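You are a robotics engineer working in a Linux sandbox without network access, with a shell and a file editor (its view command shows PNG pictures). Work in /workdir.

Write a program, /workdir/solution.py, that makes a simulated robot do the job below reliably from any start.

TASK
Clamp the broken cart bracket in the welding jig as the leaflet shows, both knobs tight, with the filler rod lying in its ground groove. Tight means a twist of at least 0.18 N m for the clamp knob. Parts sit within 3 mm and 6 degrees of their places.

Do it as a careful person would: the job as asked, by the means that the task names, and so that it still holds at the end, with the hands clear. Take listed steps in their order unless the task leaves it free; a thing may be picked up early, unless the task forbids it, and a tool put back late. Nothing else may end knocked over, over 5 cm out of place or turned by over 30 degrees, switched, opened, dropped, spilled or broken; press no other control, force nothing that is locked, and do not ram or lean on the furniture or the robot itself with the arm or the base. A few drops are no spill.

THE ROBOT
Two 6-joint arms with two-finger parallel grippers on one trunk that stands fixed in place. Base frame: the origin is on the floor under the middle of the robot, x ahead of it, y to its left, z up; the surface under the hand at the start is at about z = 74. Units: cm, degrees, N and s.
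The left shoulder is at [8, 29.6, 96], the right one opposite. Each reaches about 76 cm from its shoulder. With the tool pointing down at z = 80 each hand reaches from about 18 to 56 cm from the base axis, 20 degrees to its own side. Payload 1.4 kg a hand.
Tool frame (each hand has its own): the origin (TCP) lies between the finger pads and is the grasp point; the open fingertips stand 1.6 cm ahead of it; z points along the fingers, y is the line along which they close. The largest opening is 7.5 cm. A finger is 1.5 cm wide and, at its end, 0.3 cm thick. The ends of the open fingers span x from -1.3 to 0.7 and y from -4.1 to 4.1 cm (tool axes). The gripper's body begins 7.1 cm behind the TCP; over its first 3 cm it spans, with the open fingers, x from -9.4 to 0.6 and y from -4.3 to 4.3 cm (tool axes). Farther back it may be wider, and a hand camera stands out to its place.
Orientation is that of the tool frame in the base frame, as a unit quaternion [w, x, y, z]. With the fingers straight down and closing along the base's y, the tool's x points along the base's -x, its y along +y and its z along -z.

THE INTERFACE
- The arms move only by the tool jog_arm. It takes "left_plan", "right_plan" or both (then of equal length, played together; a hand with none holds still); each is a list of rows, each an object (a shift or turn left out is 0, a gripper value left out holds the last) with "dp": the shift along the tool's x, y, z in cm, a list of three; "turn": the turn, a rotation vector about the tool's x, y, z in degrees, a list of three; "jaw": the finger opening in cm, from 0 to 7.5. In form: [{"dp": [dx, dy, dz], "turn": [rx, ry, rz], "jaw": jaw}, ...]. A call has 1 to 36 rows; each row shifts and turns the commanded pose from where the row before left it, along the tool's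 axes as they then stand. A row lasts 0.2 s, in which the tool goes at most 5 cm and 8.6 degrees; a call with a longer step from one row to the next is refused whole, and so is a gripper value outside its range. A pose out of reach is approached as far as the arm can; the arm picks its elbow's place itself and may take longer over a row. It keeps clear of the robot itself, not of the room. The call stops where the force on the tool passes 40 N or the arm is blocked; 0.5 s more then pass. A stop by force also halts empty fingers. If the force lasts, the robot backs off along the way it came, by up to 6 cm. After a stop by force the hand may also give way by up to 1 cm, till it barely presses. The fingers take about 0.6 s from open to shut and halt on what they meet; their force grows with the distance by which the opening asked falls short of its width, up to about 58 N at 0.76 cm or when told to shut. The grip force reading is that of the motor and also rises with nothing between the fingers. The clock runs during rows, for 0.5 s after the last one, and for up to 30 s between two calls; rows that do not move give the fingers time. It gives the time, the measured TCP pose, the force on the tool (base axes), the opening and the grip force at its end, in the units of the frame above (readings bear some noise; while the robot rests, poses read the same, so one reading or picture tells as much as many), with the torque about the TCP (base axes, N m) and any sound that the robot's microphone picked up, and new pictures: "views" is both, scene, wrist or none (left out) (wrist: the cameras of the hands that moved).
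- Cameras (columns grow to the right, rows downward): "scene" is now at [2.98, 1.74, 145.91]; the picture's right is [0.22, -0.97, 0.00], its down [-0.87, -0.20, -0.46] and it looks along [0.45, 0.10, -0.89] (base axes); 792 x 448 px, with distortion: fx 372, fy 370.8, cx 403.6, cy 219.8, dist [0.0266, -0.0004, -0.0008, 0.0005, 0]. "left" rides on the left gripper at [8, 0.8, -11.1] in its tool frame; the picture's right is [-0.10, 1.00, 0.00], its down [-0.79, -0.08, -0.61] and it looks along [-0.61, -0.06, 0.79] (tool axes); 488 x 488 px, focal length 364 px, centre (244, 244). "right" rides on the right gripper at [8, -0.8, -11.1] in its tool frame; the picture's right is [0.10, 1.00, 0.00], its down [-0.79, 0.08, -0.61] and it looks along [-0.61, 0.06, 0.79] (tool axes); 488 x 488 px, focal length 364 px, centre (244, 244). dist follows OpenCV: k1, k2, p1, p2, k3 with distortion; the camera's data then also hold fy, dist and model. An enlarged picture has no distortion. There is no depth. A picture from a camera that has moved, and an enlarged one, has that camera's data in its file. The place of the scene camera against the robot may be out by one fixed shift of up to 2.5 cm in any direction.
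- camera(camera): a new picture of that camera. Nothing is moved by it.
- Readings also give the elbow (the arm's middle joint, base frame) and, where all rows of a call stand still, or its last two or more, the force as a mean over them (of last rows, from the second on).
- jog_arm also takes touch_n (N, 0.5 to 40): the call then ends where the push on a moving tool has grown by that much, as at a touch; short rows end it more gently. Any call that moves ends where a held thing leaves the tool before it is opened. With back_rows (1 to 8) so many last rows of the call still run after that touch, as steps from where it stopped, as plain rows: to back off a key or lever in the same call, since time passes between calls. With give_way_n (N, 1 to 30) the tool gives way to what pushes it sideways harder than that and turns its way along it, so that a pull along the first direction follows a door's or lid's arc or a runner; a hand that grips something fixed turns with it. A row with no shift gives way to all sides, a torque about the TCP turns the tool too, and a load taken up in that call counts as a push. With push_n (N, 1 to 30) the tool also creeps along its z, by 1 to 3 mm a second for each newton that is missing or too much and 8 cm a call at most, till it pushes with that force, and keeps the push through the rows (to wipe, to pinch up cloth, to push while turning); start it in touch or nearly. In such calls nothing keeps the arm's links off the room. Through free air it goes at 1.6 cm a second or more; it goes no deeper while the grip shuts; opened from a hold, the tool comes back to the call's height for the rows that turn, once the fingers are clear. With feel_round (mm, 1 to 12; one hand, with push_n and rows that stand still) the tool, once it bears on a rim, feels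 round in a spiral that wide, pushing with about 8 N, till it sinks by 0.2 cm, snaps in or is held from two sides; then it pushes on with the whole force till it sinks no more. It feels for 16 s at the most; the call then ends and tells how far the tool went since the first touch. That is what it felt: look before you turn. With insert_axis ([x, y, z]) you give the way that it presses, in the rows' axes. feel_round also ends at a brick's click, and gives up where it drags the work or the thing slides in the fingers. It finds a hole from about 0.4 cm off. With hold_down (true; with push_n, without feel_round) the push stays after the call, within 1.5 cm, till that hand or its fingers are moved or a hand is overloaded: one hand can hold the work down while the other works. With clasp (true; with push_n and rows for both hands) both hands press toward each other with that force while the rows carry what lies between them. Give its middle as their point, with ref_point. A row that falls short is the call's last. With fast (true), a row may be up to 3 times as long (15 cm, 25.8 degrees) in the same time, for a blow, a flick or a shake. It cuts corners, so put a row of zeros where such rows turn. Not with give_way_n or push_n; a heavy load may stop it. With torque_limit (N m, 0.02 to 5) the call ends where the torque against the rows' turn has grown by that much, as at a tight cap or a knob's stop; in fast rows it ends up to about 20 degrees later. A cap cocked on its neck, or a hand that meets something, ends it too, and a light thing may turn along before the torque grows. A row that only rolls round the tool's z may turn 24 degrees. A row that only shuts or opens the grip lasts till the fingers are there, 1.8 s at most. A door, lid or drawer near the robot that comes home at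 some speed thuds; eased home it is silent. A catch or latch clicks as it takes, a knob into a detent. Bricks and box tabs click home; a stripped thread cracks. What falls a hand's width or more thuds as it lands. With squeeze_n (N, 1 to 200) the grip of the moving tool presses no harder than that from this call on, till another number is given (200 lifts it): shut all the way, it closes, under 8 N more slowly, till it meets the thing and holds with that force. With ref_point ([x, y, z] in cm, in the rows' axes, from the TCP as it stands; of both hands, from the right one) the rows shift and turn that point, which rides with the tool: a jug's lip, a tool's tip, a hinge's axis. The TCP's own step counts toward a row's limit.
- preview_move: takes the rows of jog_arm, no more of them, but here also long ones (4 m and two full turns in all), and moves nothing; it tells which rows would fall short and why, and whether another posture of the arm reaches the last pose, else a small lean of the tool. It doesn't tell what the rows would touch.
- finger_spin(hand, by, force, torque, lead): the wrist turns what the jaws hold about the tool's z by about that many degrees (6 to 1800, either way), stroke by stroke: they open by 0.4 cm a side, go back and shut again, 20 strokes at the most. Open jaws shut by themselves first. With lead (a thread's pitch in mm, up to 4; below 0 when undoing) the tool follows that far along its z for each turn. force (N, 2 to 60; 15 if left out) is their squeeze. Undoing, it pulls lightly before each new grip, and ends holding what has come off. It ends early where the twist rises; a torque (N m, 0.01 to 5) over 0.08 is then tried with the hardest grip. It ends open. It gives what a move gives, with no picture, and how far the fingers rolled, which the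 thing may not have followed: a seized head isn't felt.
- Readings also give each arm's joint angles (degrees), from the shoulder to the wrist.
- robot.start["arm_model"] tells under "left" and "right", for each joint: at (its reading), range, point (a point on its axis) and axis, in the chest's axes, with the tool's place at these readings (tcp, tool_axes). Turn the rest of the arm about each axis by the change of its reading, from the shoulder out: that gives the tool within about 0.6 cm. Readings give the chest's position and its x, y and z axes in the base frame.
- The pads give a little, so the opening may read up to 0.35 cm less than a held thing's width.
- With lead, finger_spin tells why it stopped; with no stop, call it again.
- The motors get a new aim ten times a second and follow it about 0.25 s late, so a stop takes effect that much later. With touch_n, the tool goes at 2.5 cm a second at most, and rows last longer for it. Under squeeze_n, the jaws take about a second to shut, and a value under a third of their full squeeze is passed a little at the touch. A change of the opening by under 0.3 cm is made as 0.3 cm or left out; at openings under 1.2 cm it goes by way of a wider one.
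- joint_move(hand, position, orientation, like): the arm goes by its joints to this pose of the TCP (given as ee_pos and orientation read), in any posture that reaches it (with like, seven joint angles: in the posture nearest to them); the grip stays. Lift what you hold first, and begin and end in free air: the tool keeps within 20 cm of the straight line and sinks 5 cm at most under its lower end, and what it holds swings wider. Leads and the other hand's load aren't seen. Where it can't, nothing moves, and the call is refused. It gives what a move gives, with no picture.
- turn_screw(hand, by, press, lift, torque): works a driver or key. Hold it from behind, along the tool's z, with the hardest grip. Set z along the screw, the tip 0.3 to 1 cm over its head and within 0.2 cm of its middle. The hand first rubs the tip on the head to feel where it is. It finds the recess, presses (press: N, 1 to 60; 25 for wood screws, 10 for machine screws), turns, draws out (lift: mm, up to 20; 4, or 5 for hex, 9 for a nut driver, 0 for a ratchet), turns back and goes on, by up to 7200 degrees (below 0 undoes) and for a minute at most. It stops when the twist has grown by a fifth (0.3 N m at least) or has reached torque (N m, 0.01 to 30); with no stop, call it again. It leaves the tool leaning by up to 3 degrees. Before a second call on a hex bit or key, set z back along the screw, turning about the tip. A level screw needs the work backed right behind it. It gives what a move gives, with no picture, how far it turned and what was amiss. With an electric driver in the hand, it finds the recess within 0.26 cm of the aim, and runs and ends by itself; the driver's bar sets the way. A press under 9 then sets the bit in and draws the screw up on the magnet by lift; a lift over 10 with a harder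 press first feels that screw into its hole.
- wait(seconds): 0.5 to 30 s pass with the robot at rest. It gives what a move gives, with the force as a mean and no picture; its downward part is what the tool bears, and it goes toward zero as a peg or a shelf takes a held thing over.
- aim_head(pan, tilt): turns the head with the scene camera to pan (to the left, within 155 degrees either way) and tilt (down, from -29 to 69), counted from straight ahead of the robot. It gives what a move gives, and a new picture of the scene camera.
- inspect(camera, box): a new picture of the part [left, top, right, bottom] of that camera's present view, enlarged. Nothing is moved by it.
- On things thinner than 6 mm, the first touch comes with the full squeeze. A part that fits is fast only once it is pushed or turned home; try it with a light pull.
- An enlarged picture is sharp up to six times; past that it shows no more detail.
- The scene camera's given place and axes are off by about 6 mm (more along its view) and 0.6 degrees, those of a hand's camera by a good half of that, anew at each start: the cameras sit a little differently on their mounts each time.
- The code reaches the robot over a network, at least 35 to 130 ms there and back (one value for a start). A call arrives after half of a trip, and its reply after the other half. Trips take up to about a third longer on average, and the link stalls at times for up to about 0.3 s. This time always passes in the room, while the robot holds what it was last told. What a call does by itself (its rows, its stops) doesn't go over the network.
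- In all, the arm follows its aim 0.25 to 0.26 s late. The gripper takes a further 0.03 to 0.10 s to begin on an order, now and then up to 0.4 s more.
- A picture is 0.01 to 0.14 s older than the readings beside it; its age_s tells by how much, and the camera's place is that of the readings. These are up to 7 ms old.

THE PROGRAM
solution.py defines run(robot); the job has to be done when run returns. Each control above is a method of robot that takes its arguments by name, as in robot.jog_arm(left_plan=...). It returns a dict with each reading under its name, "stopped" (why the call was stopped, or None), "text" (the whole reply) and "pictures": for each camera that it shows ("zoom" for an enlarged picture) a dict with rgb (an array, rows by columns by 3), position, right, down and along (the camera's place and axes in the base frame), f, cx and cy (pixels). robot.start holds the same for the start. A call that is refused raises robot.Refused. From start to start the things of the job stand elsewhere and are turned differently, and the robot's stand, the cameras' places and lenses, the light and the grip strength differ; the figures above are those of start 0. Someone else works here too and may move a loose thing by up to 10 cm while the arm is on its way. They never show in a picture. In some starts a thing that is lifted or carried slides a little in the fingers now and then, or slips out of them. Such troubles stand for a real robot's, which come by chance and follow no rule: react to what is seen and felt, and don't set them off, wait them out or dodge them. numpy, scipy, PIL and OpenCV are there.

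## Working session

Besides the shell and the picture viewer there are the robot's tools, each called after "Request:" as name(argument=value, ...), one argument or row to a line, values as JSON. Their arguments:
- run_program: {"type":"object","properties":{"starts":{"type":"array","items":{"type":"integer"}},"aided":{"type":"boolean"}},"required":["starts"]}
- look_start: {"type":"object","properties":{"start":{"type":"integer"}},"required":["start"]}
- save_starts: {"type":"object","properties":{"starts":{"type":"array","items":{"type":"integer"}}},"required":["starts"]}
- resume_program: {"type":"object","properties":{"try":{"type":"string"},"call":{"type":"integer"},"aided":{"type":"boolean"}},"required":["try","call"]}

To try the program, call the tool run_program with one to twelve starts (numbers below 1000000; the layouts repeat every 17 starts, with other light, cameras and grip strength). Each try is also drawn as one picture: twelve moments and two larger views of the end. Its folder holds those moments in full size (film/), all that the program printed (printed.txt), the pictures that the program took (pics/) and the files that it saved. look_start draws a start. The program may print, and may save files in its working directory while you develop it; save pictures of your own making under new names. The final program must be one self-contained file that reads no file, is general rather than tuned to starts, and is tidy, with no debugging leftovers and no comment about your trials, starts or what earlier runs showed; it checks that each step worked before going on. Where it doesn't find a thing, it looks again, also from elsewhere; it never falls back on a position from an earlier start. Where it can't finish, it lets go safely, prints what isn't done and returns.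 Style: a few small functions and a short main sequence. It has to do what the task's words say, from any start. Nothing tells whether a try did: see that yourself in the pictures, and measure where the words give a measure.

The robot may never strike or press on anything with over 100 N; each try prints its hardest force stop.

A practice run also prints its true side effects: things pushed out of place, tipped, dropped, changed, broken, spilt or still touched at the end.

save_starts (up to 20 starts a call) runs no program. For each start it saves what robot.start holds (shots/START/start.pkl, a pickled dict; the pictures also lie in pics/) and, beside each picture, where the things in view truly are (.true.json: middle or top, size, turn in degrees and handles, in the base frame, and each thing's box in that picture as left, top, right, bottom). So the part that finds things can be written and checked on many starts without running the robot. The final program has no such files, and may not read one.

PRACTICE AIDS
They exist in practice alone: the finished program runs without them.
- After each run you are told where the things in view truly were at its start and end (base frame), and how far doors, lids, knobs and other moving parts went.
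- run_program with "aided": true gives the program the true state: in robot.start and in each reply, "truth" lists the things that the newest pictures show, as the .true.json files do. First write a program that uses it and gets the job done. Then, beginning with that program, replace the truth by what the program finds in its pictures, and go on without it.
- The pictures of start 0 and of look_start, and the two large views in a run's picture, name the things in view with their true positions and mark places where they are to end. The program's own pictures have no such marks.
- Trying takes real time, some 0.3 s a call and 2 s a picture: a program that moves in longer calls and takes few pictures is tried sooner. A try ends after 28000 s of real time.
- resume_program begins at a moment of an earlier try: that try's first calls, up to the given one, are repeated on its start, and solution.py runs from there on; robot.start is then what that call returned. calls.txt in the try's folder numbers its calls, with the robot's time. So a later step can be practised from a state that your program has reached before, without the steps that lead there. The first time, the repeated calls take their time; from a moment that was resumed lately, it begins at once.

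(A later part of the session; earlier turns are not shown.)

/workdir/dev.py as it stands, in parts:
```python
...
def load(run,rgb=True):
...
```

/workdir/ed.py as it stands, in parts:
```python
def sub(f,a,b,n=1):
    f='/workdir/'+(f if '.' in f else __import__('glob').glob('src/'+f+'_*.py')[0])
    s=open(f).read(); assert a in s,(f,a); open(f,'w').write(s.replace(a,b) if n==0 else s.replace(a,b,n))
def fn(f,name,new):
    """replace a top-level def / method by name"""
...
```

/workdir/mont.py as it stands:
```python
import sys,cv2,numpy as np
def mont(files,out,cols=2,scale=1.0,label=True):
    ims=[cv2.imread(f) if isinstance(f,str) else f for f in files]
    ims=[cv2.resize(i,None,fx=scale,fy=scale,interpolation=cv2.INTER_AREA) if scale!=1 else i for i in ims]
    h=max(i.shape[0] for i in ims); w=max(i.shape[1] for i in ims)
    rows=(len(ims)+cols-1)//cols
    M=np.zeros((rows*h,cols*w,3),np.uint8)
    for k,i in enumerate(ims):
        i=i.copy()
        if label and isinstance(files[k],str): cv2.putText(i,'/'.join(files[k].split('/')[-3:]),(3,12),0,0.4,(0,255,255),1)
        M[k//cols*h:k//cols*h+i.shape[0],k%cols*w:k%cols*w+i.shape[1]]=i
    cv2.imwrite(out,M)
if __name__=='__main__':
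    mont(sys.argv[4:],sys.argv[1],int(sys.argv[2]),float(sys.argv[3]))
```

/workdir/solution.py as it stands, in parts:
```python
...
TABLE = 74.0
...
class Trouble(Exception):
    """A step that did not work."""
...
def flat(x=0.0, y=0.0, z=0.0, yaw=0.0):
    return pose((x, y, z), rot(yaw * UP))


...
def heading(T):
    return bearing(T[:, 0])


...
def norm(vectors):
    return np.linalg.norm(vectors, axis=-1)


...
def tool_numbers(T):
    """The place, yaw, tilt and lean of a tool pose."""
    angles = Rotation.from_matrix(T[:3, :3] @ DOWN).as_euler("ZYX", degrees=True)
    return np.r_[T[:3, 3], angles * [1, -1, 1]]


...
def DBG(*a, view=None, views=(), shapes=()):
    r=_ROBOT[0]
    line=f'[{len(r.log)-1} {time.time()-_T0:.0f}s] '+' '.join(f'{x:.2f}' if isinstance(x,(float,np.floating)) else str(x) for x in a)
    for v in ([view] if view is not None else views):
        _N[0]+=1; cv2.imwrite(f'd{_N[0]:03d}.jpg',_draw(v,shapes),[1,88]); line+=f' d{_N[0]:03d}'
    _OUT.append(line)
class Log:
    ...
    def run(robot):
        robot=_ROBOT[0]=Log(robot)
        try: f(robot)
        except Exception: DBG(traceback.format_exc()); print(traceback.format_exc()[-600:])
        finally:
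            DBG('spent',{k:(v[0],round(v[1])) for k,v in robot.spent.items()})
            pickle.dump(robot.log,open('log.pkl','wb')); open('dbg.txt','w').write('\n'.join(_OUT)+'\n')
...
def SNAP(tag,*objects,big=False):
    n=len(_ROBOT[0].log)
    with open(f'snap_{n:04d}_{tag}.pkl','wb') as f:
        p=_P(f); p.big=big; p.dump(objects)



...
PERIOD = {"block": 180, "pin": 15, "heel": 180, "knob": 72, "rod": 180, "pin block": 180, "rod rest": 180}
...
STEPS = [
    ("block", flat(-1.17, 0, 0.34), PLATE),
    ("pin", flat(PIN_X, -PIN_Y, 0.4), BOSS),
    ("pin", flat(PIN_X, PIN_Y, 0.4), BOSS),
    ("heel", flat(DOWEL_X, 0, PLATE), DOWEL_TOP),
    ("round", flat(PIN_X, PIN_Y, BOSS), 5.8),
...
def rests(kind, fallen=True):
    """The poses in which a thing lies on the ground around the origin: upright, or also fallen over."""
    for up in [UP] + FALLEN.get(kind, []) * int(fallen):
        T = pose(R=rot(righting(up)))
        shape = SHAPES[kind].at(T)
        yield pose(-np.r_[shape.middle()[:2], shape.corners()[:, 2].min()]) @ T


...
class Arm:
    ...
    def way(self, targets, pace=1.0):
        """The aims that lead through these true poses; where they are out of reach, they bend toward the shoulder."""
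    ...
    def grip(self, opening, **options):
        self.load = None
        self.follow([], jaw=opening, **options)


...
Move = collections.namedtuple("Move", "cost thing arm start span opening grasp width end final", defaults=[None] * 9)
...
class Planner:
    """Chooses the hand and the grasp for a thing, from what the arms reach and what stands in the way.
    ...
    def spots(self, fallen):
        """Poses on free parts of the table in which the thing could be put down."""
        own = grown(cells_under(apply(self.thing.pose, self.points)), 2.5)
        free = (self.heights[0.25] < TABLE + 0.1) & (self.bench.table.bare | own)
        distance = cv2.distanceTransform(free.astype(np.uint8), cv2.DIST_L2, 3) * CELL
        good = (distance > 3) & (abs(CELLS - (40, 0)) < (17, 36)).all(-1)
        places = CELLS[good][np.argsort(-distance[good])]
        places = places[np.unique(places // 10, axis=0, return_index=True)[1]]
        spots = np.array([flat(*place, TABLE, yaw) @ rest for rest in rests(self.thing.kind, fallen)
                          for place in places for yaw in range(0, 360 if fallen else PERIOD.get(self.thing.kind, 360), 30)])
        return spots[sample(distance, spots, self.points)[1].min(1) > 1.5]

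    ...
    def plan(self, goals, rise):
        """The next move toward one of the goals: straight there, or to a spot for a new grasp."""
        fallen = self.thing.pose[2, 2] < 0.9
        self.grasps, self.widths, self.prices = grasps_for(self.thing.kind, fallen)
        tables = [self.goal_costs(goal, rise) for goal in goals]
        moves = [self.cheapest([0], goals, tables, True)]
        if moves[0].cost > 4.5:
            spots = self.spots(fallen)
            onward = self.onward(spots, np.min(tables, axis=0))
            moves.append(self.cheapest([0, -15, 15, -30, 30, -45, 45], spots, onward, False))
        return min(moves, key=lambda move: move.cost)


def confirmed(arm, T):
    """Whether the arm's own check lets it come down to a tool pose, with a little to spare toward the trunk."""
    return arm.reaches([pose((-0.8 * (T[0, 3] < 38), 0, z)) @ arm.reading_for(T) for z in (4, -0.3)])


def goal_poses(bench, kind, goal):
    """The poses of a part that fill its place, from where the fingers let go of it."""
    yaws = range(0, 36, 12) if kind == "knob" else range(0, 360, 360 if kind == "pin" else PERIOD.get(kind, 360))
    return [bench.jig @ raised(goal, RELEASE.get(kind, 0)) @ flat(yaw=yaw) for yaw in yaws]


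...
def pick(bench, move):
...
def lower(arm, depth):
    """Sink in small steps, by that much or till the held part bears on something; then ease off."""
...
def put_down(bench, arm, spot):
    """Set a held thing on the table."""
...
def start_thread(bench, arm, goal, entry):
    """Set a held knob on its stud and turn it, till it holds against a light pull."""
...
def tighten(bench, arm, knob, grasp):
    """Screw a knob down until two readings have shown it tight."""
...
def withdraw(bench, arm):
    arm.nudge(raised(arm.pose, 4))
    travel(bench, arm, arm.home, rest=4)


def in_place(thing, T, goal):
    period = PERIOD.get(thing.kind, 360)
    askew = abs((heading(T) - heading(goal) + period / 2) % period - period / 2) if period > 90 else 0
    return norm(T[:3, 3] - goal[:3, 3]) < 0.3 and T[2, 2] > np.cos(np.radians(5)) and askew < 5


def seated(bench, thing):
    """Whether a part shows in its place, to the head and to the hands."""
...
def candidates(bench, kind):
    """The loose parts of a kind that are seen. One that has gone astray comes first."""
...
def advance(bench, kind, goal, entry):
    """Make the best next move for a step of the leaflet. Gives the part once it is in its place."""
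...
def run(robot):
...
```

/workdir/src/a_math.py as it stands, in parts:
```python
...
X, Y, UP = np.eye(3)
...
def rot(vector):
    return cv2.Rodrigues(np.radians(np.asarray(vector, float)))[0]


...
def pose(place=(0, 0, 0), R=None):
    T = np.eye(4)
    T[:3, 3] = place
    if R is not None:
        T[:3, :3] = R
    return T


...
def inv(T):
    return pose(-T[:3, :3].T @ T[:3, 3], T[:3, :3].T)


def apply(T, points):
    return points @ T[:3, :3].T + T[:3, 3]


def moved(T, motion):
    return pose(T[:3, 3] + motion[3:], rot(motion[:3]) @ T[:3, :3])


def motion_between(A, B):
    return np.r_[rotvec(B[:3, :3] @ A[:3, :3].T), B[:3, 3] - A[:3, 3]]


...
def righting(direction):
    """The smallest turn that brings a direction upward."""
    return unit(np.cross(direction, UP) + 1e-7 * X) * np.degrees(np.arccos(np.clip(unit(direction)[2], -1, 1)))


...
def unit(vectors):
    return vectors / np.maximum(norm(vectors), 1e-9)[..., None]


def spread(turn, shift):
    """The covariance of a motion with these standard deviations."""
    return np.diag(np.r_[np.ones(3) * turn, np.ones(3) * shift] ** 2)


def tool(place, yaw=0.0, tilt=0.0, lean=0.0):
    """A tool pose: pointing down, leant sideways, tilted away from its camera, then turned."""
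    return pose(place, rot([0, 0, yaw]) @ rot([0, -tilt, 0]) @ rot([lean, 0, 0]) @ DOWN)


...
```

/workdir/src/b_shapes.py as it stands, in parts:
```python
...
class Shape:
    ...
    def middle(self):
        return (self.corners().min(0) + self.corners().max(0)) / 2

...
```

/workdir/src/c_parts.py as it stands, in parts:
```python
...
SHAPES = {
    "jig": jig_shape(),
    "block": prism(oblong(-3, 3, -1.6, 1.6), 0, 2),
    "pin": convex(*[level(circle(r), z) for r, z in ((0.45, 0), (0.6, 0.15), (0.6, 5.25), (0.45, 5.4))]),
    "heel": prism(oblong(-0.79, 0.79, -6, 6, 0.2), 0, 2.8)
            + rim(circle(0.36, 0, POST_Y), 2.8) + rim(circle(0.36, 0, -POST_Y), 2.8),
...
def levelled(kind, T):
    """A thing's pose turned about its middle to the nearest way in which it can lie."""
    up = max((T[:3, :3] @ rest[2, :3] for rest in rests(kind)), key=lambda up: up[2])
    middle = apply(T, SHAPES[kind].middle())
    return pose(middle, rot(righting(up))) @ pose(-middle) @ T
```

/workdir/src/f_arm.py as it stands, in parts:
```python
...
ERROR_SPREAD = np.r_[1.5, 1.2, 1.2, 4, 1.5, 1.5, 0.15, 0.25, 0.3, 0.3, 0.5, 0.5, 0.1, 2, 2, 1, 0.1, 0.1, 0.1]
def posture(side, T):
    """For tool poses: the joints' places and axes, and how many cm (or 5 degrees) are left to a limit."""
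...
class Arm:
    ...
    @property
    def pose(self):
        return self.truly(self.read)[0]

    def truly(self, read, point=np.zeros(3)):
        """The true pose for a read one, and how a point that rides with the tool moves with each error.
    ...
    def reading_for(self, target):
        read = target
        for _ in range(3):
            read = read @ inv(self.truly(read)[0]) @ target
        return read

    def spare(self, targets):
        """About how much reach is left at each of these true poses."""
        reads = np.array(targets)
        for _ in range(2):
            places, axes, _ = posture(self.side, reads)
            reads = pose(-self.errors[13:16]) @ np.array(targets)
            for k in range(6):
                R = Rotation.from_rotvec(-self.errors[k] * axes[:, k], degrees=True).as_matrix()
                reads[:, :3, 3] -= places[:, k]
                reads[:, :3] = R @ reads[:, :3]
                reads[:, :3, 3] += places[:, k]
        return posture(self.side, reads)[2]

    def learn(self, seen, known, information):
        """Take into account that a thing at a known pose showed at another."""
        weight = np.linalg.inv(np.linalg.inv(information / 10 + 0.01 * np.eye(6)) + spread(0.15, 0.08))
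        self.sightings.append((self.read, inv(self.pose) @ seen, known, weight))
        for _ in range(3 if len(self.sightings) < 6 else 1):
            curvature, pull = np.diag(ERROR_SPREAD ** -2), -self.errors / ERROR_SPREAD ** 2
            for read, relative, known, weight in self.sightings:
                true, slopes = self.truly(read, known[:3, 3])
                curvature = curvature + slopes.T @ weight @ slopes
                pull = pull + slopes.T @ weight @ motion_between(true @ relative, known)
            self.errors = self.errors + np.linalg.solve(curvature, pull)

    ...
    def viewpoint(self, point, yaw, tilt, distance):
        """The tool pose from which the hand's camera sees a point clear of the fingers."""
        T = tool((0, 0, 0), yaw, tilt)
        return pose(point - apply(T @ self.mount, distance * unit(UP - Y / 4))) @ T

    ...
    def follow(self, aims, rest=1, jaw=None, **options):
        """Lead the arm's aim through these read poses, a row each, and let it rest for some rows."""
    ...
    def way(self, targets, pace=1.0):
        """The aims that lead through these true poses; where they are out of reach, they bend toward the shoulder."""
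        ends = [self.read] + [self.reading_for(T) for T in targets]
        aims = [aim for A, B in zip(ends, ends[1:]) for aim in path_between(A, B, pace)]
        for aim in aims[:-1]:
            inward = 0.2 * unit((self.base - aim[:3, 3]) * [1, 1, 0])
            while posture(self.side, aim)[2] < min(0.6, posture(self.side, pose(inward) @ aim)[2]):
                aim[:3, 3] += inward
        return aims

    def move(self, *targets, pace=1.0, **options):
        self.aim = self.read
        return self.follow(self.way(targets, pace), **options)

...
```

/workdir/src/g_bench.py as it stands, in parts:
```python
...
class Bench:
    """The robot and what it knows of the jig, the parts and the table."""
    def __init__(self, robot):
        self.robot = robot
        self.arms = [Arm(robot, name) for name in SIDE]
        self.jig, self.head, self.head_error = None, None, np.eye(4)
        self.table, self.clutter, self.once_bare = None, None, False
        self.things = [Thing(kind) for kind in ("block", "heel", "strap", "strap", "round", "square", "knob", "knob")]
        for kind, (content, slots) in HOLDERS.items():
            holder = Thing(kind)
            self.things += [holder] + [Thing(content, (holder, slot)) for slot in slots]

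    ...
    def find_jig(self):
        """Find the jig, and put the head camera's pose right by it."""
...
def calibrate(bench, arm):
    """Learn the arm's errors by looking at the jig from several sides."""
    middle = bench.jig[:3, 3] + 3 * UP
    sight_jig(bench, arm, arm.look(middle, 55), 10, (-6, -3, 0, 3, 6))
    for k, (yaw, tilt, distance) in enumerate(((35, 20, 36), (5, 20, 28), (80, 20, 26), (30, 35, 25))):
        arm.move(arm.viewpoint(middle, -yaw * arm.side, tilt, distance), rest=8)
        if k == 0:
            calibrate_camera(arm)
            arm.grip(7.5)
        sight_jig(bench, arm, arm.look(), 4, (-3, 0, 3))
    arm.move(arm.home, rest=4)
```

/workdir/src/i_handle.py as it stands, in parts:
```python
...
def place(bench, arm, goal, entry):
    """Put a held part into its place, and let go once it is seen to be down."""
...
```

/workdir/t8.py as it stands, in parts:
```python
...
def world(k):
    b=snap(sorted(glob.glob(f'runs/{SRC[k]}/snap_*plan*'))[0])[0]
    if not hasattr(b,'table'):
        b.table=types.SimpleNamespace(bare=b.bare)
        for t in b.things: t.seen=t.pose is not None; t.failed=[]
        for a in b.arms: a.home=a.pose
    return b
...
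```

```bash
cd /workdir && cat src/j_*.py src/k_*.py src/l_*.py; cat build.py dbg.py dev.py ed.py t8.py x6.py st.py
```

```text
# ---------------------------------------------------------------- the knobs

TIGHT = 0.33    # N m as read: twice what is asked, since the joints' friction shows in the reading


def swing(arm, seat, grasp, start, end, **options):
    """Turn the hand about the axis of a knob, following its thread."""
    angles = np.linspace(start, end, int(abs(end - start) / 7) + 2)[1:]
    aims = [arm.reading_for(seat @ flat(z=PITCH * angle / 360, yaw=angle) @ grasp) for angle in angles]
    done = arm.follow([arm.aim, *aims], **options)
    DBG('      swing', round(start), round(end), done, arm.force, arm.moment, arm.opening)
    return done


def start_thread(bench, arm, goal, entry):
    """Set a held knob on its stud and turn it, till it holds against a light pull."""
    for _ in range(3):
        enter(bench, arm, goal, entry)
        hold = arm.load.hold
        seat = flat(*(arm.truly(arm.aim)[0] @ hold)[:3, 3], heading(arm.pose @ hold))
        swing(arm, seat, inv(hold), 0, -STROKE)
        if sink(arm, -1.1) < -0.68:
            sink(arm, 0.9)
            arm.grip(5)
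            return swing(arm, seat, inv(hold), -STROKE, 0)
    raise Trouble("the knob does not take its thread")


def sight_knob(bench, arm, knob):
    """Measure how far a knob is screwed on. Gives its pose as the arm has to take it."""
    hand, view = sight_hand(bench, arm)
    seen, score, _ = fit(knob.shape, knob.pose, [view], spread([0.3, 0.3, 8], [0.02, 0.02, 0.2]), 0.3)
    DBG('   knob', score, motion_between(knob.pose, seen), seen[2, 3] - TABLE, view=view, shapes=[knob.shape.at(seen)])
    if score > 0.3:
        knob.pose = flat(*knob.pose[:2, 3], seen[2, 3], heading(seen))
    return arm.pose @ inv(hand) @ knob.pose


def turn_knob(arm, seat, grasp):
    """One stroke, in small steps from where the twist rises. Yields the twist after each of those."""
    if not swing(arm, seat, grasp, 0, -STROKE - 1, jaw=0, torque_limit=0.25):
        for angle in np.arange(heading(inv(seat) @ arm.pose @ inv(grasp)), 4 - STROKE, -6):
            swing(arm, seat, grasp, angle, angle - 6, rest=3)
            yield arm.moment[2]


def tighten(bench, arm, knob, grasp):
    """Screw a knob down until two readings have shown it tight."""
    tight = 0
    for stroke in range(50):
        if stroke % 5 == 0:
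            seat = sight_knob(bench, arm, knob)
            arm.nudge(seat @ grasp)
            arm.aim = arm.reading_for(seat @ grasp)
        for twist in turn_knob(arm, seat, grasp):
            tight += twist > TIGHT
            if tight == 2:
                knob.pose = knob.pose @ flat(yaw=heading(inv(seat) @ arm.pose @ inv(grasp)))
                return arm.grip(5)
        swing(arm, seat, grasp, -STROKE, 0, jaw=5)
        seat, knob.pose = (raised(T, -PITCH * STROKE / 360) for T in (seat, knob.pose))
    raise Trouble("the knob does not get tight")
# ---------------------------------------------------------------- what has fallen or is missing

def close_views(bench, thing, place):
    """Pictures of a place: from the head, and from two sides from the nearer hand."""
    side = int(place[1] < 0)
    arm, planner, views = bench.arms[side], Planner(bench, thing), [bench.look(place, 20)]
    for turns in ((35, 15, 0), (-35, -15)):
        tools = np.array([arm.viewpoint(place, bearing(place - arm.base) + turn, tilt, 27)
                          for turn in turns for tilt in (15, -5, -25)])
        for T in tools[planner.costs(tools, np.zeros(len(tools)), 1)[side] < 5]:
            if confirmed(arm, T):
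                travel(bench, arm, T, jaw=7.5, rest=8)
                views.append(arm.look())
                break
    travel(bench, arm, arm.home)
    return views


def guesses(thing, shape, view, place):
    """Poses that explain a picture, for each way in which the thing may lie and for several heights."""
    eye = view.camera[:3, 3]
    for rest in rests(thing.kind):
        found = [T for _, T in search(shape.at(rest), 360, view, place[:2], 6)]
        for T in found[:1] + [T for T in found if abs(T - found[0]).max() > 0.7][:1]:
            sight = eye - T[:3, 3]
            yield from (pose(sight * height / sight[2]) @ T @ rest for height in (0, 1.5, 3, 4.5))


def examine(bench, thing, place):
    """The score and the pose of the best match for a thing that lies in any way near a place."""
    shape, scene, views = bench.filled(thing), bench.scene(thing), close_views(bench, thing, place)
    SNAP('examine', bench, thing, place, [(view.camera, view.screen) for view in views], big=True)
    heights, points = height_map(scene), surface(shape, 0.7)
    twins = [t.pose[:3, 3] for t in bench.things if t.seen and t.kind == thing.kind]

    def gap(T):
        return room(heights, T[None], points)[0]

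    def possible(T, slack):
        return (gap(T) < slack and apply(T, points)[:, 2].min() > TABLE - slack
                and all(norm(T[:3, 3] - twin) > 1 for twin in twins))

    starts = [T for view in views[:2] for T in guesses(thing, shape, view, place)] + [thing.pose] * (thing.pose is not None)
    results = [fuse(shape, T, views, spread([8, 8, 4], 1), 1.5, scene, 0.15) for T in starts if possible(T, 1.2)]
    T, score = max((result for result in results if possible(result[0], 0.7)), key=lambda result: result[1], default=(None, 0))
    if score:
        DBG('   examined', thing.kind, place, score, T[:3, 3], T[2, :3], gap(T), len(results), views=views, shapes=[shape.at(T)])
        if norm(motion_between(T, levelled(thing.kind, T))[:3]) < 5:
            T = levelled(thing.kind, T)
        T = raised(T, -gap(T) if gap(T) > -0.7 else 0)
    return score, T


def hunt(bench, thing):
    """Look closely where a thing was last, then at what is new on the table, then at all that is unexplained."""
    last = (bench.jig if thing.pose is None else thing.pose @ pose(thing.shape.middle()))[:2, 3]
    unexplained = ~bench.table.bare & ~grown(bench.taken(), 0.4)
    new, old = (sorted(bench.table.spots(unexplained & cells, 2), key=lambda spot: norm(spot - last))
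                for cells in (bench.once_bare, ~bench.once_bare))
    visited, best = [], (0.5, None)
    for place in [last] * (thing.pose is not None) + new + old[:4] + [bench.jig[:2, 3]]:
        if best[0] < 0.6 and all(norm(place - other) > 4 for other in visited):
            visited.append(place)
            best = max(best, examine(bench, thing, np.r_[place, TABLE + 1]), key=lambda result: result[0])
    bench.record(thing, best[1])
    bench.clutter = bench.table.clutter(bench.taken())
# ---------------------------------------------------------------- the job

def withdraw(bench, arm):
    arm.nudge(raised(arm.pose, 4))
    travel(bench, arm, arm.home, rest=4)


def in_place(thing, T, goal):
    period = PERIOD.get(thing.kind, 360)
    askew = abs((heading(T) - heading(goal) + period / 2) % period - period / 2) if period > 90 else 0
    return norm(T[:3, 3] - goal[:3, 3]) < 0.3 and T[2, 2] > np.cos(np.radians(5)) and askew < 5


def seated(bench, thing):
    """Whether a part shows in its place, to the head and to the hands."""
    SNAP('seated', bench, thing)
    middle, fixture = bench.jig[:3, 3] + 2 * UP, bench.fixture(thing).at(bench.jig)
    views = [eye.look(middle, 20) for eye in (bench, *bench.arms)]
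    views = [view for view in views if on_jig(bench, view, 2.5)]
    seen, score, _ = fit(thing.shape, thing.pose, views, spread(2, 0.3), 0.5, fixture)
    DBG('SEATED', thing.kind, score, motion_between(thing.pose, seen), views=views, shapes=[fixture, thing.shape.at(seen)])
    return score > 0.5 and in_place(thing, seen, thing.pose)


def candidates(bench, kind):
    """The loose parts of a kind that are seen. One that has gone astray comes first."""
    bench.survey()
    things = [thing for thing in bench.things if thing.kind == kind and not thing.placed]
    for thing in things:
        if thing.astray():
            hunt(bench, thing)
            if thing.seen:
                return [thing]
    for thing in things:
        if not any(thing.seen for thing in things) and not thing.astray():
            hunt(bench, thing.seat[0] if thing.seat else thing)
    if not any(thing.seen for thing in things):
        raise Trouble(f"no {kind} is to be seen")
    return [thing for thing in things if thing.seen]


def advance(bench, kind, goal, entry):
    """Make the best next move for a step of the leaflet. Gives the part once it is in its place."""
    things, goals = candidates(bench, kind), goal_poses(bench, kind, goal)
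    SNAP('plan', bench, kind, goal, entry, big=True)
    if kind != "knob" and in_place(things[0], things[0].pose, bench.jig @ goal):
        return things[0]
    entry += TABLE - goals[0][2, 3]
    move = min((Planner(bench, thing).plan(goals, entry + 1.5) for thing in things), key=lambda move: move.cost)
    if move.cost == np.inf:
        things[0].pose, things[0].seen = None, False
        raise Trouble(f"the {kind} is out of reach")
    arm, thing = move.arm, move.thing
    DBG('STEP', kind, arm.name, move.cost, tool_numbers(thing.pose @ move.start), tool_numbers(move.end @ move.grasp), 'twist', norm(motion_between(move.start, move.grasp)[:3]), move.grasp[:3, 3], move.opening)
    thing.failed.append((arm, move.grasp))
    pick(bench, move)
    if not move.final:
        put_down(bench, arm, move.end)
    elif kind == "knob":
        start_thread(bench, arm, move.end, entry)
        thing.pose = move.end
        tighten(bench, arm, thing, move.grasp)
    else:
        place(bench, arm, move.end, entry)
        thing.pose = bench.jig @ goal
    thing.failed.pop()
    withdraw(bench, arm)
    return thing if move.final and (kind == "knob" or seated(bench, thing)) else None


def recover(bench):
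    """Set down what a hand still holds, and bring both hands out of the way."""
    for side, arm in enumerate(bench.arms):
        if arm.load:
            planner, grasp = Planner(bench, arm.load), inv(arm.load.hold)
            spots = planner.spots(True)
            costs = planner.costs(spots @ grasp, np.full(len(spots), arm.opening), 3)[side]
            costs += 5 * (spots[:, 2, 2] < 0.9) + norm(spots[:, :3, 3] - arm.pose[:3, 3]) / 20
            put_down(bench, arm, next(spot for spot in spots[np.argsort(costs)] if confirmed(arm, spot @ grasp)))
        if norm(motion_between(arm.pose, arm.home)[3:]) > 5:
            arm.grip(max(arm.opening, 1.5))
            withdraw(bench, arm)


def carry_out(bench, kind, goal, entry):
    troubles = []
    for _ in range(14):
        try:
            thing = advance(bench, kind, goal, entry)
            if thing:
                thing.placed, thing.pose = True, flat(*(bench.jig @ goal)[:3, 3], heading(thing.pose))
                return
        except (Trouble, bench.robot.Refused) as trouble:
            DBG('TROUBLE', trouble)
            troubles.append(str(trouble))
            recover(bench)
            if len(troubles) > 4 or troubles.count(troubles[-1]) > 2:
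                raise Trouble(troubles[-1])
    raise Trouble(f"the {kind} does not get into its place")


@logged
def run(robot):
    bench = Bench(robot)
    for arm in bench.arms:
        arm.move(arm.home, rest=4)
    bench.find_jig()
    for arm in bench.arms:
        calibrate(bench, arm)
    for number, step in enumerate(STEPS):
        try:
            carry_out(bench, *step)
        except Trouble as trouble:
            print(f"Not done, since {trouble}:", ", ".join(kind for kind, _, _ in STEPS[number:]))
            return
    print("Done.")
import glob,sys
parts=[open(f).read().strip('\n') for f in sorted(glob.glob('src/[a-y]_*.py'))]
extra=[open(f).read() for f in sys.argv[1:]]
open('solution.py','w').write('\n\n\n'.join(parts[:1]+[open('dbg.py').read()]+parts[1:]+extra).rstrip('\n')+'\n')
import pickle, time, os, traceback
np.set_printoptions(precision=2, suppress=True, linewidth=200)
_N = [0]; _OUT = []; _ROBOT = [None]; _T0 = time.time()
def _draw(view, shapes, scale=1.5):
    im=cv2.resize(np.clip(view.image[:,:,::-1]*1.3,0,255).astype(np.uint8),None,fx=scale,fy=scale,interpolation=cv2.INTER_CUBIC)
    for i,s in enumerate(shapes):
        uv=view.pixels(view.visible(s,sum([x for x in shapes if x is not s],Shape()))[:,:3])
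        for p in (uv+0.5)*scale-0.5: cv2.circle(im,tuple((p*16).round().astype(int).tolist()),8,[(0,255,0),(0,255,255),(255,0,255),(255,255,0)][i%4],-1,cv2.LINE_AA,4)
    return im
def DBG(*a, view=None, views=(), shapes=()):
    r=_ROBOT[0]
    line=f'[{len(r.log)-1} {time.time()-_T0:.0f}s] '+' '.join(f'{x:.2f}' if isinstance(x,(float,np.floating)) else str(x) for x in a)
    for v in ([view] if view is not None else views):
        _N[0]+=1; cv2.imwrite(f'd{_N[0]:03d}.jpg',_draw(v,shapes),[1,88]); line+=f' d{_N[0]:03d}'
    _OUT.append(line)
class Log:
    def __init__(s,robot):
        s.r=robot; s.Refused=robot.Refused; s.start=robot.start; s.log=[('start',{},s.strip(robot.start))]; s.spent={}; s.truth={}
    def strip(s,r):
        return {k:({c:{a:b for a,b in p.items() if a!='rgb'} for c,p in v.items()} if k=='pictures' else v) for k,v in r.items()}
    def __getattr__(s,n):
        f=getattr(s.r,n)
        def g(**k):
            t=time.time(); r=f(**k); s.log.append((n,k,s.strip(r))); e=s.spent.setdefault(n,[0,0]); e[0]+=1; e[1]+=time.time()-t
            if r.get('stopped'): DBG('   stop',n,r['stopped'])
            return r
        return g
def logged(f):
    def run(robot):
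        robot=_ROBOT[0]=Log(robot)
        try: f(robot)
        except Exception: DBG(traceback.format_exc()); print(traceback.format_exc()[-600:])
        finally:
            DBG('spent',{k:(v[0],round(v[1])) for k,v in robot.spent.items()})
            pickle.dump(robot.log,open('log.pkl','wb')); open('dbg.txt','w').write('\n'.join(_OUT)+'\n')
    return run
class _P(pickle.Pickler):
    def persistent_id(s,o):
        if isinstance(o,Log): return 'robot'
        if isinstance(o,type) and globals().get(o.__name__) is o and o.__module__==_P.__module__: return 'class:'+o.__name__
        if isinstance(o,Shape):
            for k,v in SHAPES.items():
                if v is o: return 'shape:'+k
        if isinstance(o,np.ndarray) and o.size>100000 and not (s.big and o.shape[:2]==CELLS.shape[:2]): return 'big'
        if isinstance(o,list) and o and isinstance(o[0],np.ndarray) and o[0].size>100000: return 'big'
def SNAP(tag,*objects,big=False):
    n=len(_ROBOT[0].log)
    with open(f'snap_{n:04d}_{tag}.pkl','wb') as f:
        p=_P(f); p.big=big; p.dump(objects)
import pickle,glob,cv2,os,json,time,numpy as np
from mont import mont
np.set_printoptions(precision=2,suppress=True,linewidth=170)
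def DBG(*a,**k): pass
def logged(f): return f
for _f in sorted(glob.glob('/workdir/src/[a-y]_*.py')): exec(compile(open(_f).read(),_f,'exec'))
def load(run,rgb=True):
    L=pickle.load(open(f'runs/{run}/log.pkl','rb'))
    files={}
    for f in sorted(glob.glob(f'runs/{run}/pics/*.png'),key=lambda f:int(os.path.basename(f).split('_')[0])):
        files.setdefault(f.split('_')[-1][:-4],[]).append(f)
    for e in L:
        if not isinstance(e[2],dict): continue
        for c,p in e[2].get('pictures',{}).items():
            p['file']=files[c].pop(0)
            if rgb: p['rgb']=cv2.imread(p['file'])[:,:,::-1].copy()
    return L
def picfile(f): return {**json.load(open(f+'.json')),'rgb':cv2.imread(f+'.png')[:,:,::-1]}
NAME={'backing block':'block','heel bar':'heel','locating pin':'pin','round bracket half':'round','square bracket half':'square','clamp strap':'strap','filler rod':'rod','clamp knob':'knob','pin block':'pin block','rod rest':'rod rest'}
def true_pose(t):
    k=NAME[t['name']]; T=flat(*t['centre'][:2],t['foot_top_z'][0],t['yaw']+90+{'square':180,'knob':-18}.get(k,0))
    return k,T@pose({'round':[0,3.14,0],'square':[0,3.06,0],'strap':[0.36,0,0]}.get(k,[0,0,0]))
def draw(view,shapes,scale=2,others=None,crop=None):
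    im=cv2.resize(np.clip(view.image[:,:,::-1]*1.3,0,255).astype(np.uint8),None,fx=scale,fy=scale,interpolation=cv2.INTER_CUBIC)
    for i,s in enumerate(shapes):
        o=sum([x for x in shapes if x is not s],others or Shape())
        uv=view.pixels(view.visible(s,o)[:,:3])
        for p in (uv+0.5)*scale-0.5: cv2.circle(im,tuple((p*16).round().astype(int).tolist()),8,[(0,255,0),(0,255,255),(255,0,255),(255,255,0)][i%4],-1,cv2.LINE_AA,4)
    if crop is not None:
        c=(view.pixels(np.array(crop[0]))*scale).astype(int); r=int(crop[1]*view.scale(crop[0])*scale)
        im=cv2.getRectSubPix(im,(2*r,2*r),tuple(map(float,c)))
    return im
def plot(series,out='v/a.png',w=1300,h=170):
    ims=[]
    for ys in series:
        im=np.full((h,w,3),255,np.uint8); lo=min(np.min(y) for y in ys); hi=max(np.max(y) for y in ys)+1e-9
        for y,c in zip(ys,[(255,0,0),(0,0,255),(0,150,0),(0,0,0)]):
            p=np.c_[np.linspace(50,w-5,len(y)),h-8-(np.array(y)-lo)/(hi-lo)*(h-16)].astype(np.int32)
            cv2.polylines(im,[p],False,c,1,cv2.LINE_AA)
            for q in p: cv2.circle(im,tuple(q.tolist()),2,c,-1)
        cv2.putText(im,f'{hi:.2f}',(0,14),0,.45,0); cv2.putText(im,f'{lo:.2f}',(0,h-4),0,.45,0); im[-1]=0; ims.append(im)
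    cv2.imwrite(out,np.vstack(ims))
def SNAP(*a,**k): pass
class Replay:
    Refused=RuntimeError
    def __init__(s,L,n): s.L=L; s.n=n; s.start=L[0][2]
    def __getattr__(s,name):
        def g(**k):
            if name=='preview_move': return {'text':''}
            while s.L[s.n][0]=='preview_move': s.n+=1
            e=s.L[s.n]; s.n+=1; assert e[0]==name,(e[0],name)
            for p in e[2].get('pictures',{}).values(): p['rgb']=cv2.imread(p['file'])[:,:,::-1].copy()
            return e[2]
        return g
_LOGS={}
def snap(path):
    run=path.split('/')[1]
    if run not in _LOGS: _LOGS[run]=load(run,False)
    robot=Replay(_LOGS[run],int(os.path.basename(path).split('_')[1]))
    class U(pickle.Unpickler):
        def persistent_load(s,i): return robot if i=='robot' else globals()[i[6:]] if i.startswith('class:') else SHAPES[i[6:]] if i.startswith('shape:') else None
        def find_class(s,m,n): return globals()[n] if n in ('Bench','Arm','Thing','View','Shape','Overview') else super().find_class(m,n)
    out=U(open(path,'rb')).load()
    for a in out[0].arms: a.lens['rgb']=np.zeros((488,488,3),np.uint8)
    return out
def sub(f,a,b,n=1):
    f='/workdir/'+(f if '.' in f else __import__('glob').glob('src/'+f+'_*.py')[0])
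    s=open(f).read(); assert a in s,(f,a); open(f,'w').write(s.replace(a,b) if n==0 else s.replace(a,b,n))
def fn(f,name,new):
    """replace a top-level def / method by name"""
    import re
    f='/workdir/'+__import__('glob').glob('src/'+f+'_*.py')[0]
    s=open(f).read(); m=re.search(r'^( *)def '+name+r'\(',s,re.M); assert m,(f,name)
    ind=m.group(1); e=re.search(r'\n\n+(?= {0,%d}\S)'%len(ind),s[m.start():])
    end=m.start()+e.start() if e else len(s.rstrip('\n'))
    if new.strip(): open(f,'w').write(s[:m.start()]+new.strip('\n')+s[end:])
    else: open(f,'w').write(s[:m.start()]+s[end:].lstrip('\n'))
from dev import *
import sys,types
SRC={k:f'024_start{k}' for k in (0,1,2,3,7,8,9,10,11,13)}|{4:'023_start21',5:'023_start22',6:'023_start23',12:'023_start29',14:'023_start31',15:'023_start32',16:'023_start33'}
def world(k):
    b=snap(sorted(glob.glob(f'runs/{SRC[k]}/snap_*plan*'))[0])[0]
    if not hasattr(b,'table'):
        b.table=types.SimpleNamespace(bare=b.bare)
        for t in b.things: t.seen=t.pose is not None; t.failed=[]
        for a in b.arms: a.home=a.pose
    return b
def solve(b,kind,goal,entry,only=None):
    s=''
    for n in range(5):
        goals=goal_poses(b,kind,goal)
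        m=min((Planner(b,t).plan(goals,entry+1.5+TABLE-goals[0][2,3]) for t in b.things if t.kind==kind and not t.placed and only in (None,t)),key=lambda m:m.cost)
        if m.cost==np.inf: t=[t for t in b.things if t.kind==kind and not t.placed][0]; s+='INF>'; break
        t=m.thing; tw=norm(motion_between(m.start,m.grasp)[:3]); a,e=tool_numbers(t.pose@m.start),tool_numbers(m.end@m.grasp)
        if m.cost>4 or not m.final or n: s+=f'{m.arm.name[0]}{a[4]:.0f}'+(f'/{e[4]:.0f}' if abs(e[4]-a[4])>3 else '')+(f'T{tw:.0f}' if tw>1 else '')+f':{m.cost:.1f}>'
        t.pose=m.end; t.seat=None
        if m.final: break
    t.pose=b.jig@goal; t.placed=True
    return kind[:3]+' '+s[:-1]+' | ' if s else ''
if __name__=='__main__':
  for k in sorted(SRC)[int(sys.argv[1])::2]:
    b=world(k); t0=time.time()
    print(k,''.join(solve(b,*step) for step in STEPS),round(time.time()-t0),flush=True)
@logged
def run(robot):
    bench = Bench(robot)
    for arm in bench.arms:
        arm.move(arm.home, rest=4)
    bench.find_jig()
    for arm in bench.arms:
        calibrate(bench, arm)
    bench.survey()
    DBG('seen',[t.kind for t in bench.things if not t.seen])
    SNAP('plan', bench, big=True)
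import sys,glob,re
for f in sorted(glob.glob(f'runs/{sys.argv[1]}_start*/dbg.txt'),key=lambda f:int(f.split('start')[1].split('/')[0])):
    out=[];cur=None
    for l in open(f):
        l=l.split('] ',1)[-1].strip()
        if l.startswith('STEP'): w=l.split(); out.append(f' {w[1][:3]}.{w[2][0]}')
        elif l.startswith('FETCH'): out.append(' FETCH')
        elif l.startswith('at '): out.append('+')
        elif l.startswith('put down'): out.append('v')
        elif l.startswith('TROUBLE'): out.append(f'!({l[8:].replace("the ","")})')
        elif l.startswith('DROP'): out.append('DROP')
        elif l.startswith('NOT on'): out.append('N')
        elif l.startswith('UNSEATED'): out.append('U')
        elif l.startswith('Traceback'): out.append('CRASH')
        elif l.startswith('stop') and 'torque grew' not in l: out.append('S')
    print(f.split('start')[1].split('/')[0]+':',''.join(out))
```

```bash
cd /workdir && ls runs | tail -30; ls runs/024_start13 runs/024_start3; cat runs/024_start13/dbg.txt | cut -c1-200; ls shots | head -30
```

```text
020_start4
020_start5
020_start6
021_start0
021_start8
021_start9
022_start0
022_start9
023_start21
023_start22
023_start23
023_start29
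023_start31
023_start32
023_start33
023_start38
023_start39
023_start40
023_start48
023_start49
024_start0
024_start1
024_start10
024_start11
024_start13
024_start2
024_start3
024_start7
024_start8
024_start9
runs/024_start13:
calls.txt
d001.jpg
d002.jpg
d003.jpg
d004.jpg
d005.jpg
d006.jpg
d007.jpg
d008.jpg
d009.jpg
d010.jpg
d011.jpg
d012.jpg
d013.jpg
d014.jpg
d015.jpg
d016.jpg
dbg.txt
film
film.png
log.pkl
pics
printed.txt
snap_0049_plan.pkl
solution.py

runs/024_start3:
calls.txt
d001.jpg
d002.jpg
d003.jpg
d004.jpg
d005.jpg
d006.jpg
d007.jpg
d008.jpg
d009.jpg
d010.jpg
d011.jpg
d012.jpg
d013.jpg
d014.jpg
d015.jpg
d016.jpg
dbg.txt
film
film.png
log.pkl
pics
printed.txt
snap_0049_plan.pkl
solution.py
[11 18s] jig left 0.87 [ 0.15 -1.26 -2.41 -0.17 -2.49  0.22] d001
[14 23s] mount left 6.50 6.50 0.93 [  8.37   0.9  -11.12] d002
[16 24s] mount left 4 4.00 0.94 [  8.37   0.91 -11.13] d003
[18 26s] mount left 1.50 1.50 0.90 [  8.37   0.87 -11.13] d004
[20 28s] jig left 0.89 [-0.92  0.2  -0.09 -0.55  0.51 -0.01] d005
[22 31s] jig left 0.84 [-0.16  0.08 -0.05 -0.22  0.11  0.01] d006
[24 40s] jig left 0.86 [-0.38  0.02  0.01 -0.36  0.08 -0.08] d007
[26 46s] jig left 0.82 [-0.12 -0.33  0.05  0.13 -0.11  0.12] d008
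[28 52s] jig right 0.85 [ 0.05  2.47  2.87 -3.51  1.93 -3.05] d009
[31 57s] mount right 6.50 6.50 0.92 [  7.96  -0.96 -11.29] d010
[33 60s] mount right 4 4.00 0.92 [  7.96  -0.96 -11.31] d011
[35 62s] mount right 1.50 1.50 0.87 [  7.97  -0.94 -11.29] d012
[37 66s] jig right 0.89 [ 0.8   0.43  0.43  0.44 -1.24  1.  ] d013
[39 71s] jig right 0.87 [ 0.06  0.29  0.14 -0.12 -0.31 -0.11] d014
[40 73s]    short ["right hand out of reach, approached as far as the arm can: row 14 (row 14: the arm can't take that pose from this posture; short by 1.2 cm and 2.0 degrees)"] [ 0.36 -0.21  2.22  1.
[41 77s] jig right 0.86 [-0.8   2.31 -0.19 -1.93 -1.11 -1.8 ] d015
[43 84s] jig right 0.47 [ 0.4   1.34  1.33  0.19 -0.77  0.03] d016
[48 100s]    found block 0.82 (array([36.7, 12.4]), 85)
[48 106s]    found heel 0.92 (array([ 57.12, -26.15]), 126)
[48 110s]    found strap 0.92 (array([47.05, 24.83]), 117)
[48 112s]    found strap 0.91 (array([38.27, 22.49]), 32)
[48 144s]    found round 0.84 (array([53.3 , 33.85]), 175)
[48 186s]    found square 0.91 (array([ 46.07, -21.42]), -75)
[48 195s]    found knob 0.80 (array([40.66,  3.37]), 60)
[48 198s]    found knob 0.66 (array([ 77.4 , -20.84]), 58)
[48 222s]    found pin block 0.74 (array([65.09, 23.68]), 179)
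[48 231s]    found rod rest 0.81 (array([ 43.49, -11.84]), 36)
[48 231s] seen []
[48 231s] spent {'camera': (16, 12), 'jog_arm': (20, 32), 'aim_head': (1, 2), 'inspect': (11, 11)}
0
1
10
11
12
13
14
15
16
2
3
4
5
6
7
8
9
```

Request:
look_start(
  start=13,
)

```text
clock: 0.0
left_ee_pos: [31.44, 23.9, 102.69]
left_orientation: [0.0, 0.001, 1.0, -0.002]
left_wrist_force: [0.5, 1.3, 0.0]
left_moment: [-0.02, -0.01, 0.0]
left_width: 7.5
left_grasp_force: 0.1
left_joint angles: [11.5, 7.8, 0.0, 85.5, 86.6, 89.9, 11.3]
left_elbow: [11.5, 28.9, 122.2]
right_ee_pos: [29.56, -40.75, 97.84]
right_orientation: [0.001, 0.003, 1.0, -0.004]
right_wrist_force: [-0.4, -0.1, 0.4]
right_moment: [-0.01, 0.0, 0.03]
right_width: 7.5
right_grasp_force: 0.0
right_joint angles: [-20.7, 5.8, 0.0, 98.9, 75.1, 90.5, -20.5]
right_elbow: [10.29, -31.6, 122.3]
chest position: [0.0, 0.01, 95.99]
chest axes: [[1.0, -0.0004, 0.0], [0.0004, 1.0, 0.0], [0.0, 0.0, 1.0]]
head pan, tilt: [-0.6, 59.8]
pictures: runs/025_start13/pics/000_scene.png, runs/025_start13/pics/000_right.png, runs/025_start13/pics/000_left.png
```

View /workdir/runs/025_start13/pics/000_scene.png

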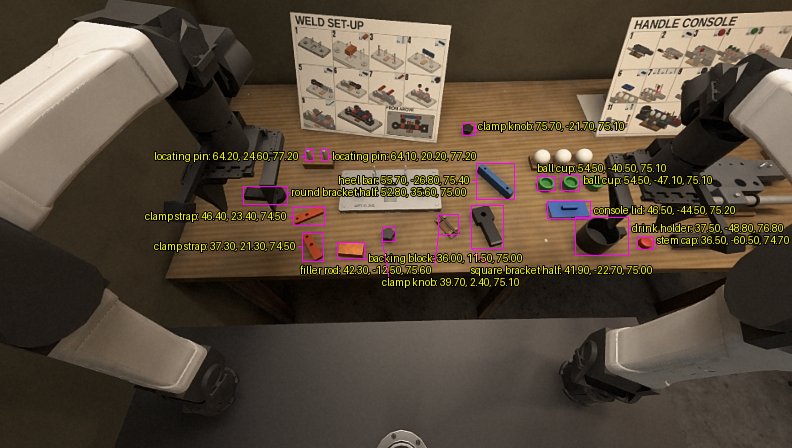

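```bash
cd /workdir && cp -r src old/src_ctx5 && python3 - <<'E'
from ed import *
sub('a','''def moved(T, motion):''','''def about(place, vector):
    """A turn about an axis through a place; also for many at once."""
    R = Rotation.from_rotvec(vector, degrees=True).as_matrix()
    T = np.zeros((*R.shape[:-2], 4, 4)) + np.eye(4)
    T[..., :3, :3], T[..., :3, 3] = R, place - (R @ place[..., None])[..., 0]
    return T


def moved(T, motion):''')
sub('c','''    middle = apply(T, SHAPES[kind].middle())
    return pose(middle, rot(righting(up))) @ pose(-middle) @ T''','''    return about(apply(T, SHAPES[kind].middle()), righting(up)) @ T''')
fn('f','pose','''    def pose(self):
        return self.truly(self.read)''')
fn('f','truly','''    def truly(self, read, change=0):
        """The true poses for read ones.

        The errors are an offset of each joint, the sag of the middle joints, a turn and a shift of
        the base, and a shift of the tool.
        """
        offsets, sag, base_turn, base_shift, shift = np.split(self.errors + change, [6, 10, 13, 16])
        places, axes, _ = posture(self.side, read)
        loads = (np.cross((read @ (-3, 0, -9, 1))[..., None, :3] - places, -UP) * axes).sum(-1) / 10
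        turns, T = (offsets + np.r_[0, sag, 0] * loads)[..., None] * axes, read @ pose(shift)
        for k in reversed(range(6)):
            T = about(places[..., k, :], turns[..., k, :]) @ T
        return pose(base_shift) @ about(self.base, base_turn) @ T''')
sub('f','read = read @ inv(self.truly(read)[0]) @ target','read = read @ np.linalg.inv(self.truly(read)) @ target')
fn('f','spare','''    def spare(self, targets):
        """How much reach is left at these true poses."""
        return posture(self.side, self.reading_for(targets))[2]

    def drawn_in(self, read, spare):
        """A read pose brought toward the shoulder till it has that much reach left, if this helps."""
        inward = pose(0.2 * unit((self.base - read[:3, 3]) * (1, 1, 0)))
        while posture(self.side, read)[2] < min(spare, posture(self.side, inward @ read)[2]):
            read = inward @ read
        return read''')
sub('f','''                true, slopes = self.truly(read, known[:3, 3])
                curvature = curvature + slopes.T @ weight @ slopes
                pull = pull + slopes.T @ weight @ motion_between(true @ relative, known)''','''                shown = self.truly(read) @ relative
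                slopes = np.array([motion_between(shown, self.truly(read, change) @ relative) / 0.01
                                   for change in 0.01 * np.eye(len(ERROR_SPREAD))])
                curvature = curvature + slopes @ weight @ slopes.T
                pull = pull + slopes @ weight @ motion_between(shown, known)''')
sub('f','for _ in range(3 if len(self.sightings) < 6 else 1):','for _ in range(3):')
sub('f','''        for aim in aims[:-1]:
            inward = 0.2 * unit((self.base - aim[:3, 3]) * [1, 1, 0])
            while posture(self.side, aim)[2] < min(0.6, posture(self.side, pose(inward) @ aim)[2]):
                aim[:3, 3] += inward
        return aims''','''        return [self.drawn_in(aim, 0.6) for aim in aims[:-1]] + aims[-1:]''')
sub('j','arm.truly(arm.aim)[0] @ hold','arm.truly(arm.aim) @ hold')
sub('g','''        arm.move(arm.viewpoint(middle, -yaw * arm.side, tilt, distance), rest=8)
''','''        aim = arm.drawn_in(arm.reading_for(arm.viewpoint(middle, -yaw * arm.side, tilt, distance)), 3)
        if not arm.move(arm.truly(aim), rest=8):
            arm.follow([], rest=15)
''')
E
grep -n "truly(" src/*.py | grep "\[0\]"
cat > t19.py <<'E'
from dev import *
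import t8
b=t8.world(13); a=b.arms[0]
print(a.errors, a.pose)
s=a.sightings; a.sightings=[]; e=a.errors.copy(); a.errors=a.errors*0
for read,rel,known,w in s:
    a.read=read
    a.learn(a.pose@rel,known,10*(np.linalg.inv(np.linalg.inv(w)-spread(.15,.08))-0.01*np.eye(6)))
print(a.errors-e)
T=np.array([tool((50,20,80),0,t) for t in range(0,50,10)])
print(a.spare(T),a.spare(T[0]))
print(abs(a.truly(a.reading_for(T))-T).max())
E
python3 t19.py
```

```text
[ 0.71  1.05 -0.77  0.62 -1.61 -1.16  0.03  0.06  0.43  0.05 -0.23 -0.6   0.    0.51  0.25  0.33  0.06  0.04 -0.07] [[ -0.73   0.42   0.54  22.02]
 [  0.34   0.91  -0.24  31.62]
 [ -0.59   0.    -0.81 107.23]
 [  0.     0.     0.     1.  ]]
[-0.    0.02 -0.01  0.    0.   -0.   -0.   -0.   -0.   -0.    0.01  0.   -0.   -0.    0.    0.    0.    0.    0.  ]
[ 4.07  8.11 12.24 15.81 15.84] 4.073858742432485
3.084607250514182e-05
```

```bash
cd /workdir && python3 - <<'E'
from ed import *
fn('l','advance','''def advance(bench, kind, goal, entry):
    """Make the best next move for a step of the leaflet. Gives the move once the part is in its place."""
    things, goals = candidates(bench, kind), goal_poses(bench, kind, goal)
    SNAP('plan', bench, kind, goal, entry, big=True)
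    if kind != "knob" and in_place(things[0], things[0].pose, bench.jig @ goal):
        return Move(0, things[0])
    entry += TABLE - goals[0][2, 3]
    move = min((Planner(bench, thing).plan(goals, entry + 1.5) for thing in things), key=lambda move: move.cost)
    if move.cost == np.inf:
        things[0].pose, things[0].seen = None, False
        raise Trouble(f"the {kind} is out of reach")
    arm, thing = move.arm, move.thing
    DBG('STEP', kind, arm.name, move.cost, tool_numbers(thing.pose @ move.start), tool_numbers(move.end @ move.grasp), 'twist', norm(motion_between(move.start, move.grasp)[:3]), move.grasp[:3, 3], move.opening)
    thing.failed.append((arm, move.grasp))
    pick(bench, move)
    if not move.final:
        put_down(bench, arm, move.end)
    elif kind == "knob":
        start_thread(bench, arm, move.end, entry)
        thing.pose = move.end
        return move
    else:
        place(bench, arm, move.end, entry)
        thing.pose = bench.jig @ goal
    thing.failed.pop()
    withdraw(bench, arm)
    return move if move.final and seated(bench, thing) else None''')
fn('l','recover','''def set_aside(bench, arm):
    """Put what a hand holds on the nearest free spot, or else on what is under it."""
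    planner, grasp = Planner(bench, arm.load), inv(arm.load.hold)
    spots = planner.spots(True)
    costs = planner.costs(spots @ grasp, np.full(len(spots), arm.opening), 3)[bench.arms.index(arm)]
    costs += 5 * (spots[:, 2, 2] < 0.9) + norm(spots[:, :3, 3] - arm.pose[:3, 3]) / 20
    for k in np.argsort(costs)[:20]:
        if costs[k] < np.inf and confirmed(arm, spots[k] @ grasp):
            return put_down(bench, arm, spots[k])
    lower(arm, arm.pose[2, 3] - TABLE)
    arm.load.pose = arm.pose @ arm.load.hold
    arm.grip(arm.opening + 1.5)


def clear_hands(bench):
    """Set down what a hand still holds, and bring both hands out of the way."""
    for arm, _ in itertools.product(bench.arms, range(3)):
        try:
            if arm.load:
                set_aside(bench, arm)
            if norm(motion_between(arm.pose, arm.home)[3:]) > 5:
                arm.grip(max(arm.opening, 1.5))
                withdraw(bench, arm)
        except (Trouble, bench.robot.Refused) as trouble:
            DBG('TROUBLE in clearing', trouble)
            continue''')
fn('l','carry_out','''def bring_in(bench, kind, goal, entry):
    """Get a part into its place, with fresh tries where something goes wrong. Gives the last move."""
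    troubles = []
    for _ in range(14):
        try:
            move = advance(bench, kind, goal, entry)
            if move:
                return move
        except (Trouble, bench.robot.Refused) as trouble:
            DBG('TROUBLE', trouble)
            troubles.append(str(trouble))
            if len(troubles) > 5 or troubles.count(troubles[-1]) > 3:
                raise
            clear_hands(bench)
    raise Trouble(f"the {kind} does not get into its place")


def carry_out(bench, kind, goal, entry):
    move = bring_in(bench, kind, goal, entry)
    if kind == "knob":
        tighten(bench, move.arm, move.thing, move.grasp)
        withdraw(bench, move.arm)
    move.thing.placed, move.thing.pose = True, flat(*(bench.jig @ goal)[:3, 3], heading(move.thing.pose))''')
fn('l','run','''def run(robot):
    bench, steps = Bench(robot), list(STEPS)
    try:
        for arm in bench.arms:
            arm.move(arm.home, rest=4)
        bench.find_jig()
        for arm in bench.arms:
            calibrate(bench, arm)
        while steps:
            carry_out(bench, *steps[0])
            steps.pop(0)
        print("Done.")
    except (Trouble, robot.Refused) as trouble:
        clear_hands(bench)
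        print(f"Not done ({trouble}):", ", ".join(kind for kind, _, _ in steps))''')
sub('h','''        spots = np.array([flat(*place, TABLE, yaw) @ rest for rest in rests(self.thing.kind, fallen)
                          for place in places for yaw in range(0, 360 if fallen else PERIOD.get(self.thing.kind, 360), 30)])
''','''        yaws = range(0, 360 if fallen else PERIOD.get(self.thing.kind, 360), 30)
        spots = np.reshape([flat(*place, TABLE, yaw) @ rest for rest in rests(self.thing.kind, fallen)
                            for place in places for yaw in yaws], (-1, 4, 4))
''')
sub('h','''        if moves[0].cost > 4.5:
            spots = self.spots(fallen)
            onward''','''        spots = self.spots(fallen)
        if moves[0].cost > 4.5 and len(spots):
            onward''')
E
sed -i 's/self.table, self.clutter, self.once_bare = None, None, False/self.table, self.clutter, self.once_bare = None, None, False/' src/g_bench.py
python3 build.py && python3 -c "import ast;ast.parse(open('solution.py').read())"
```

```text
(no output)
```

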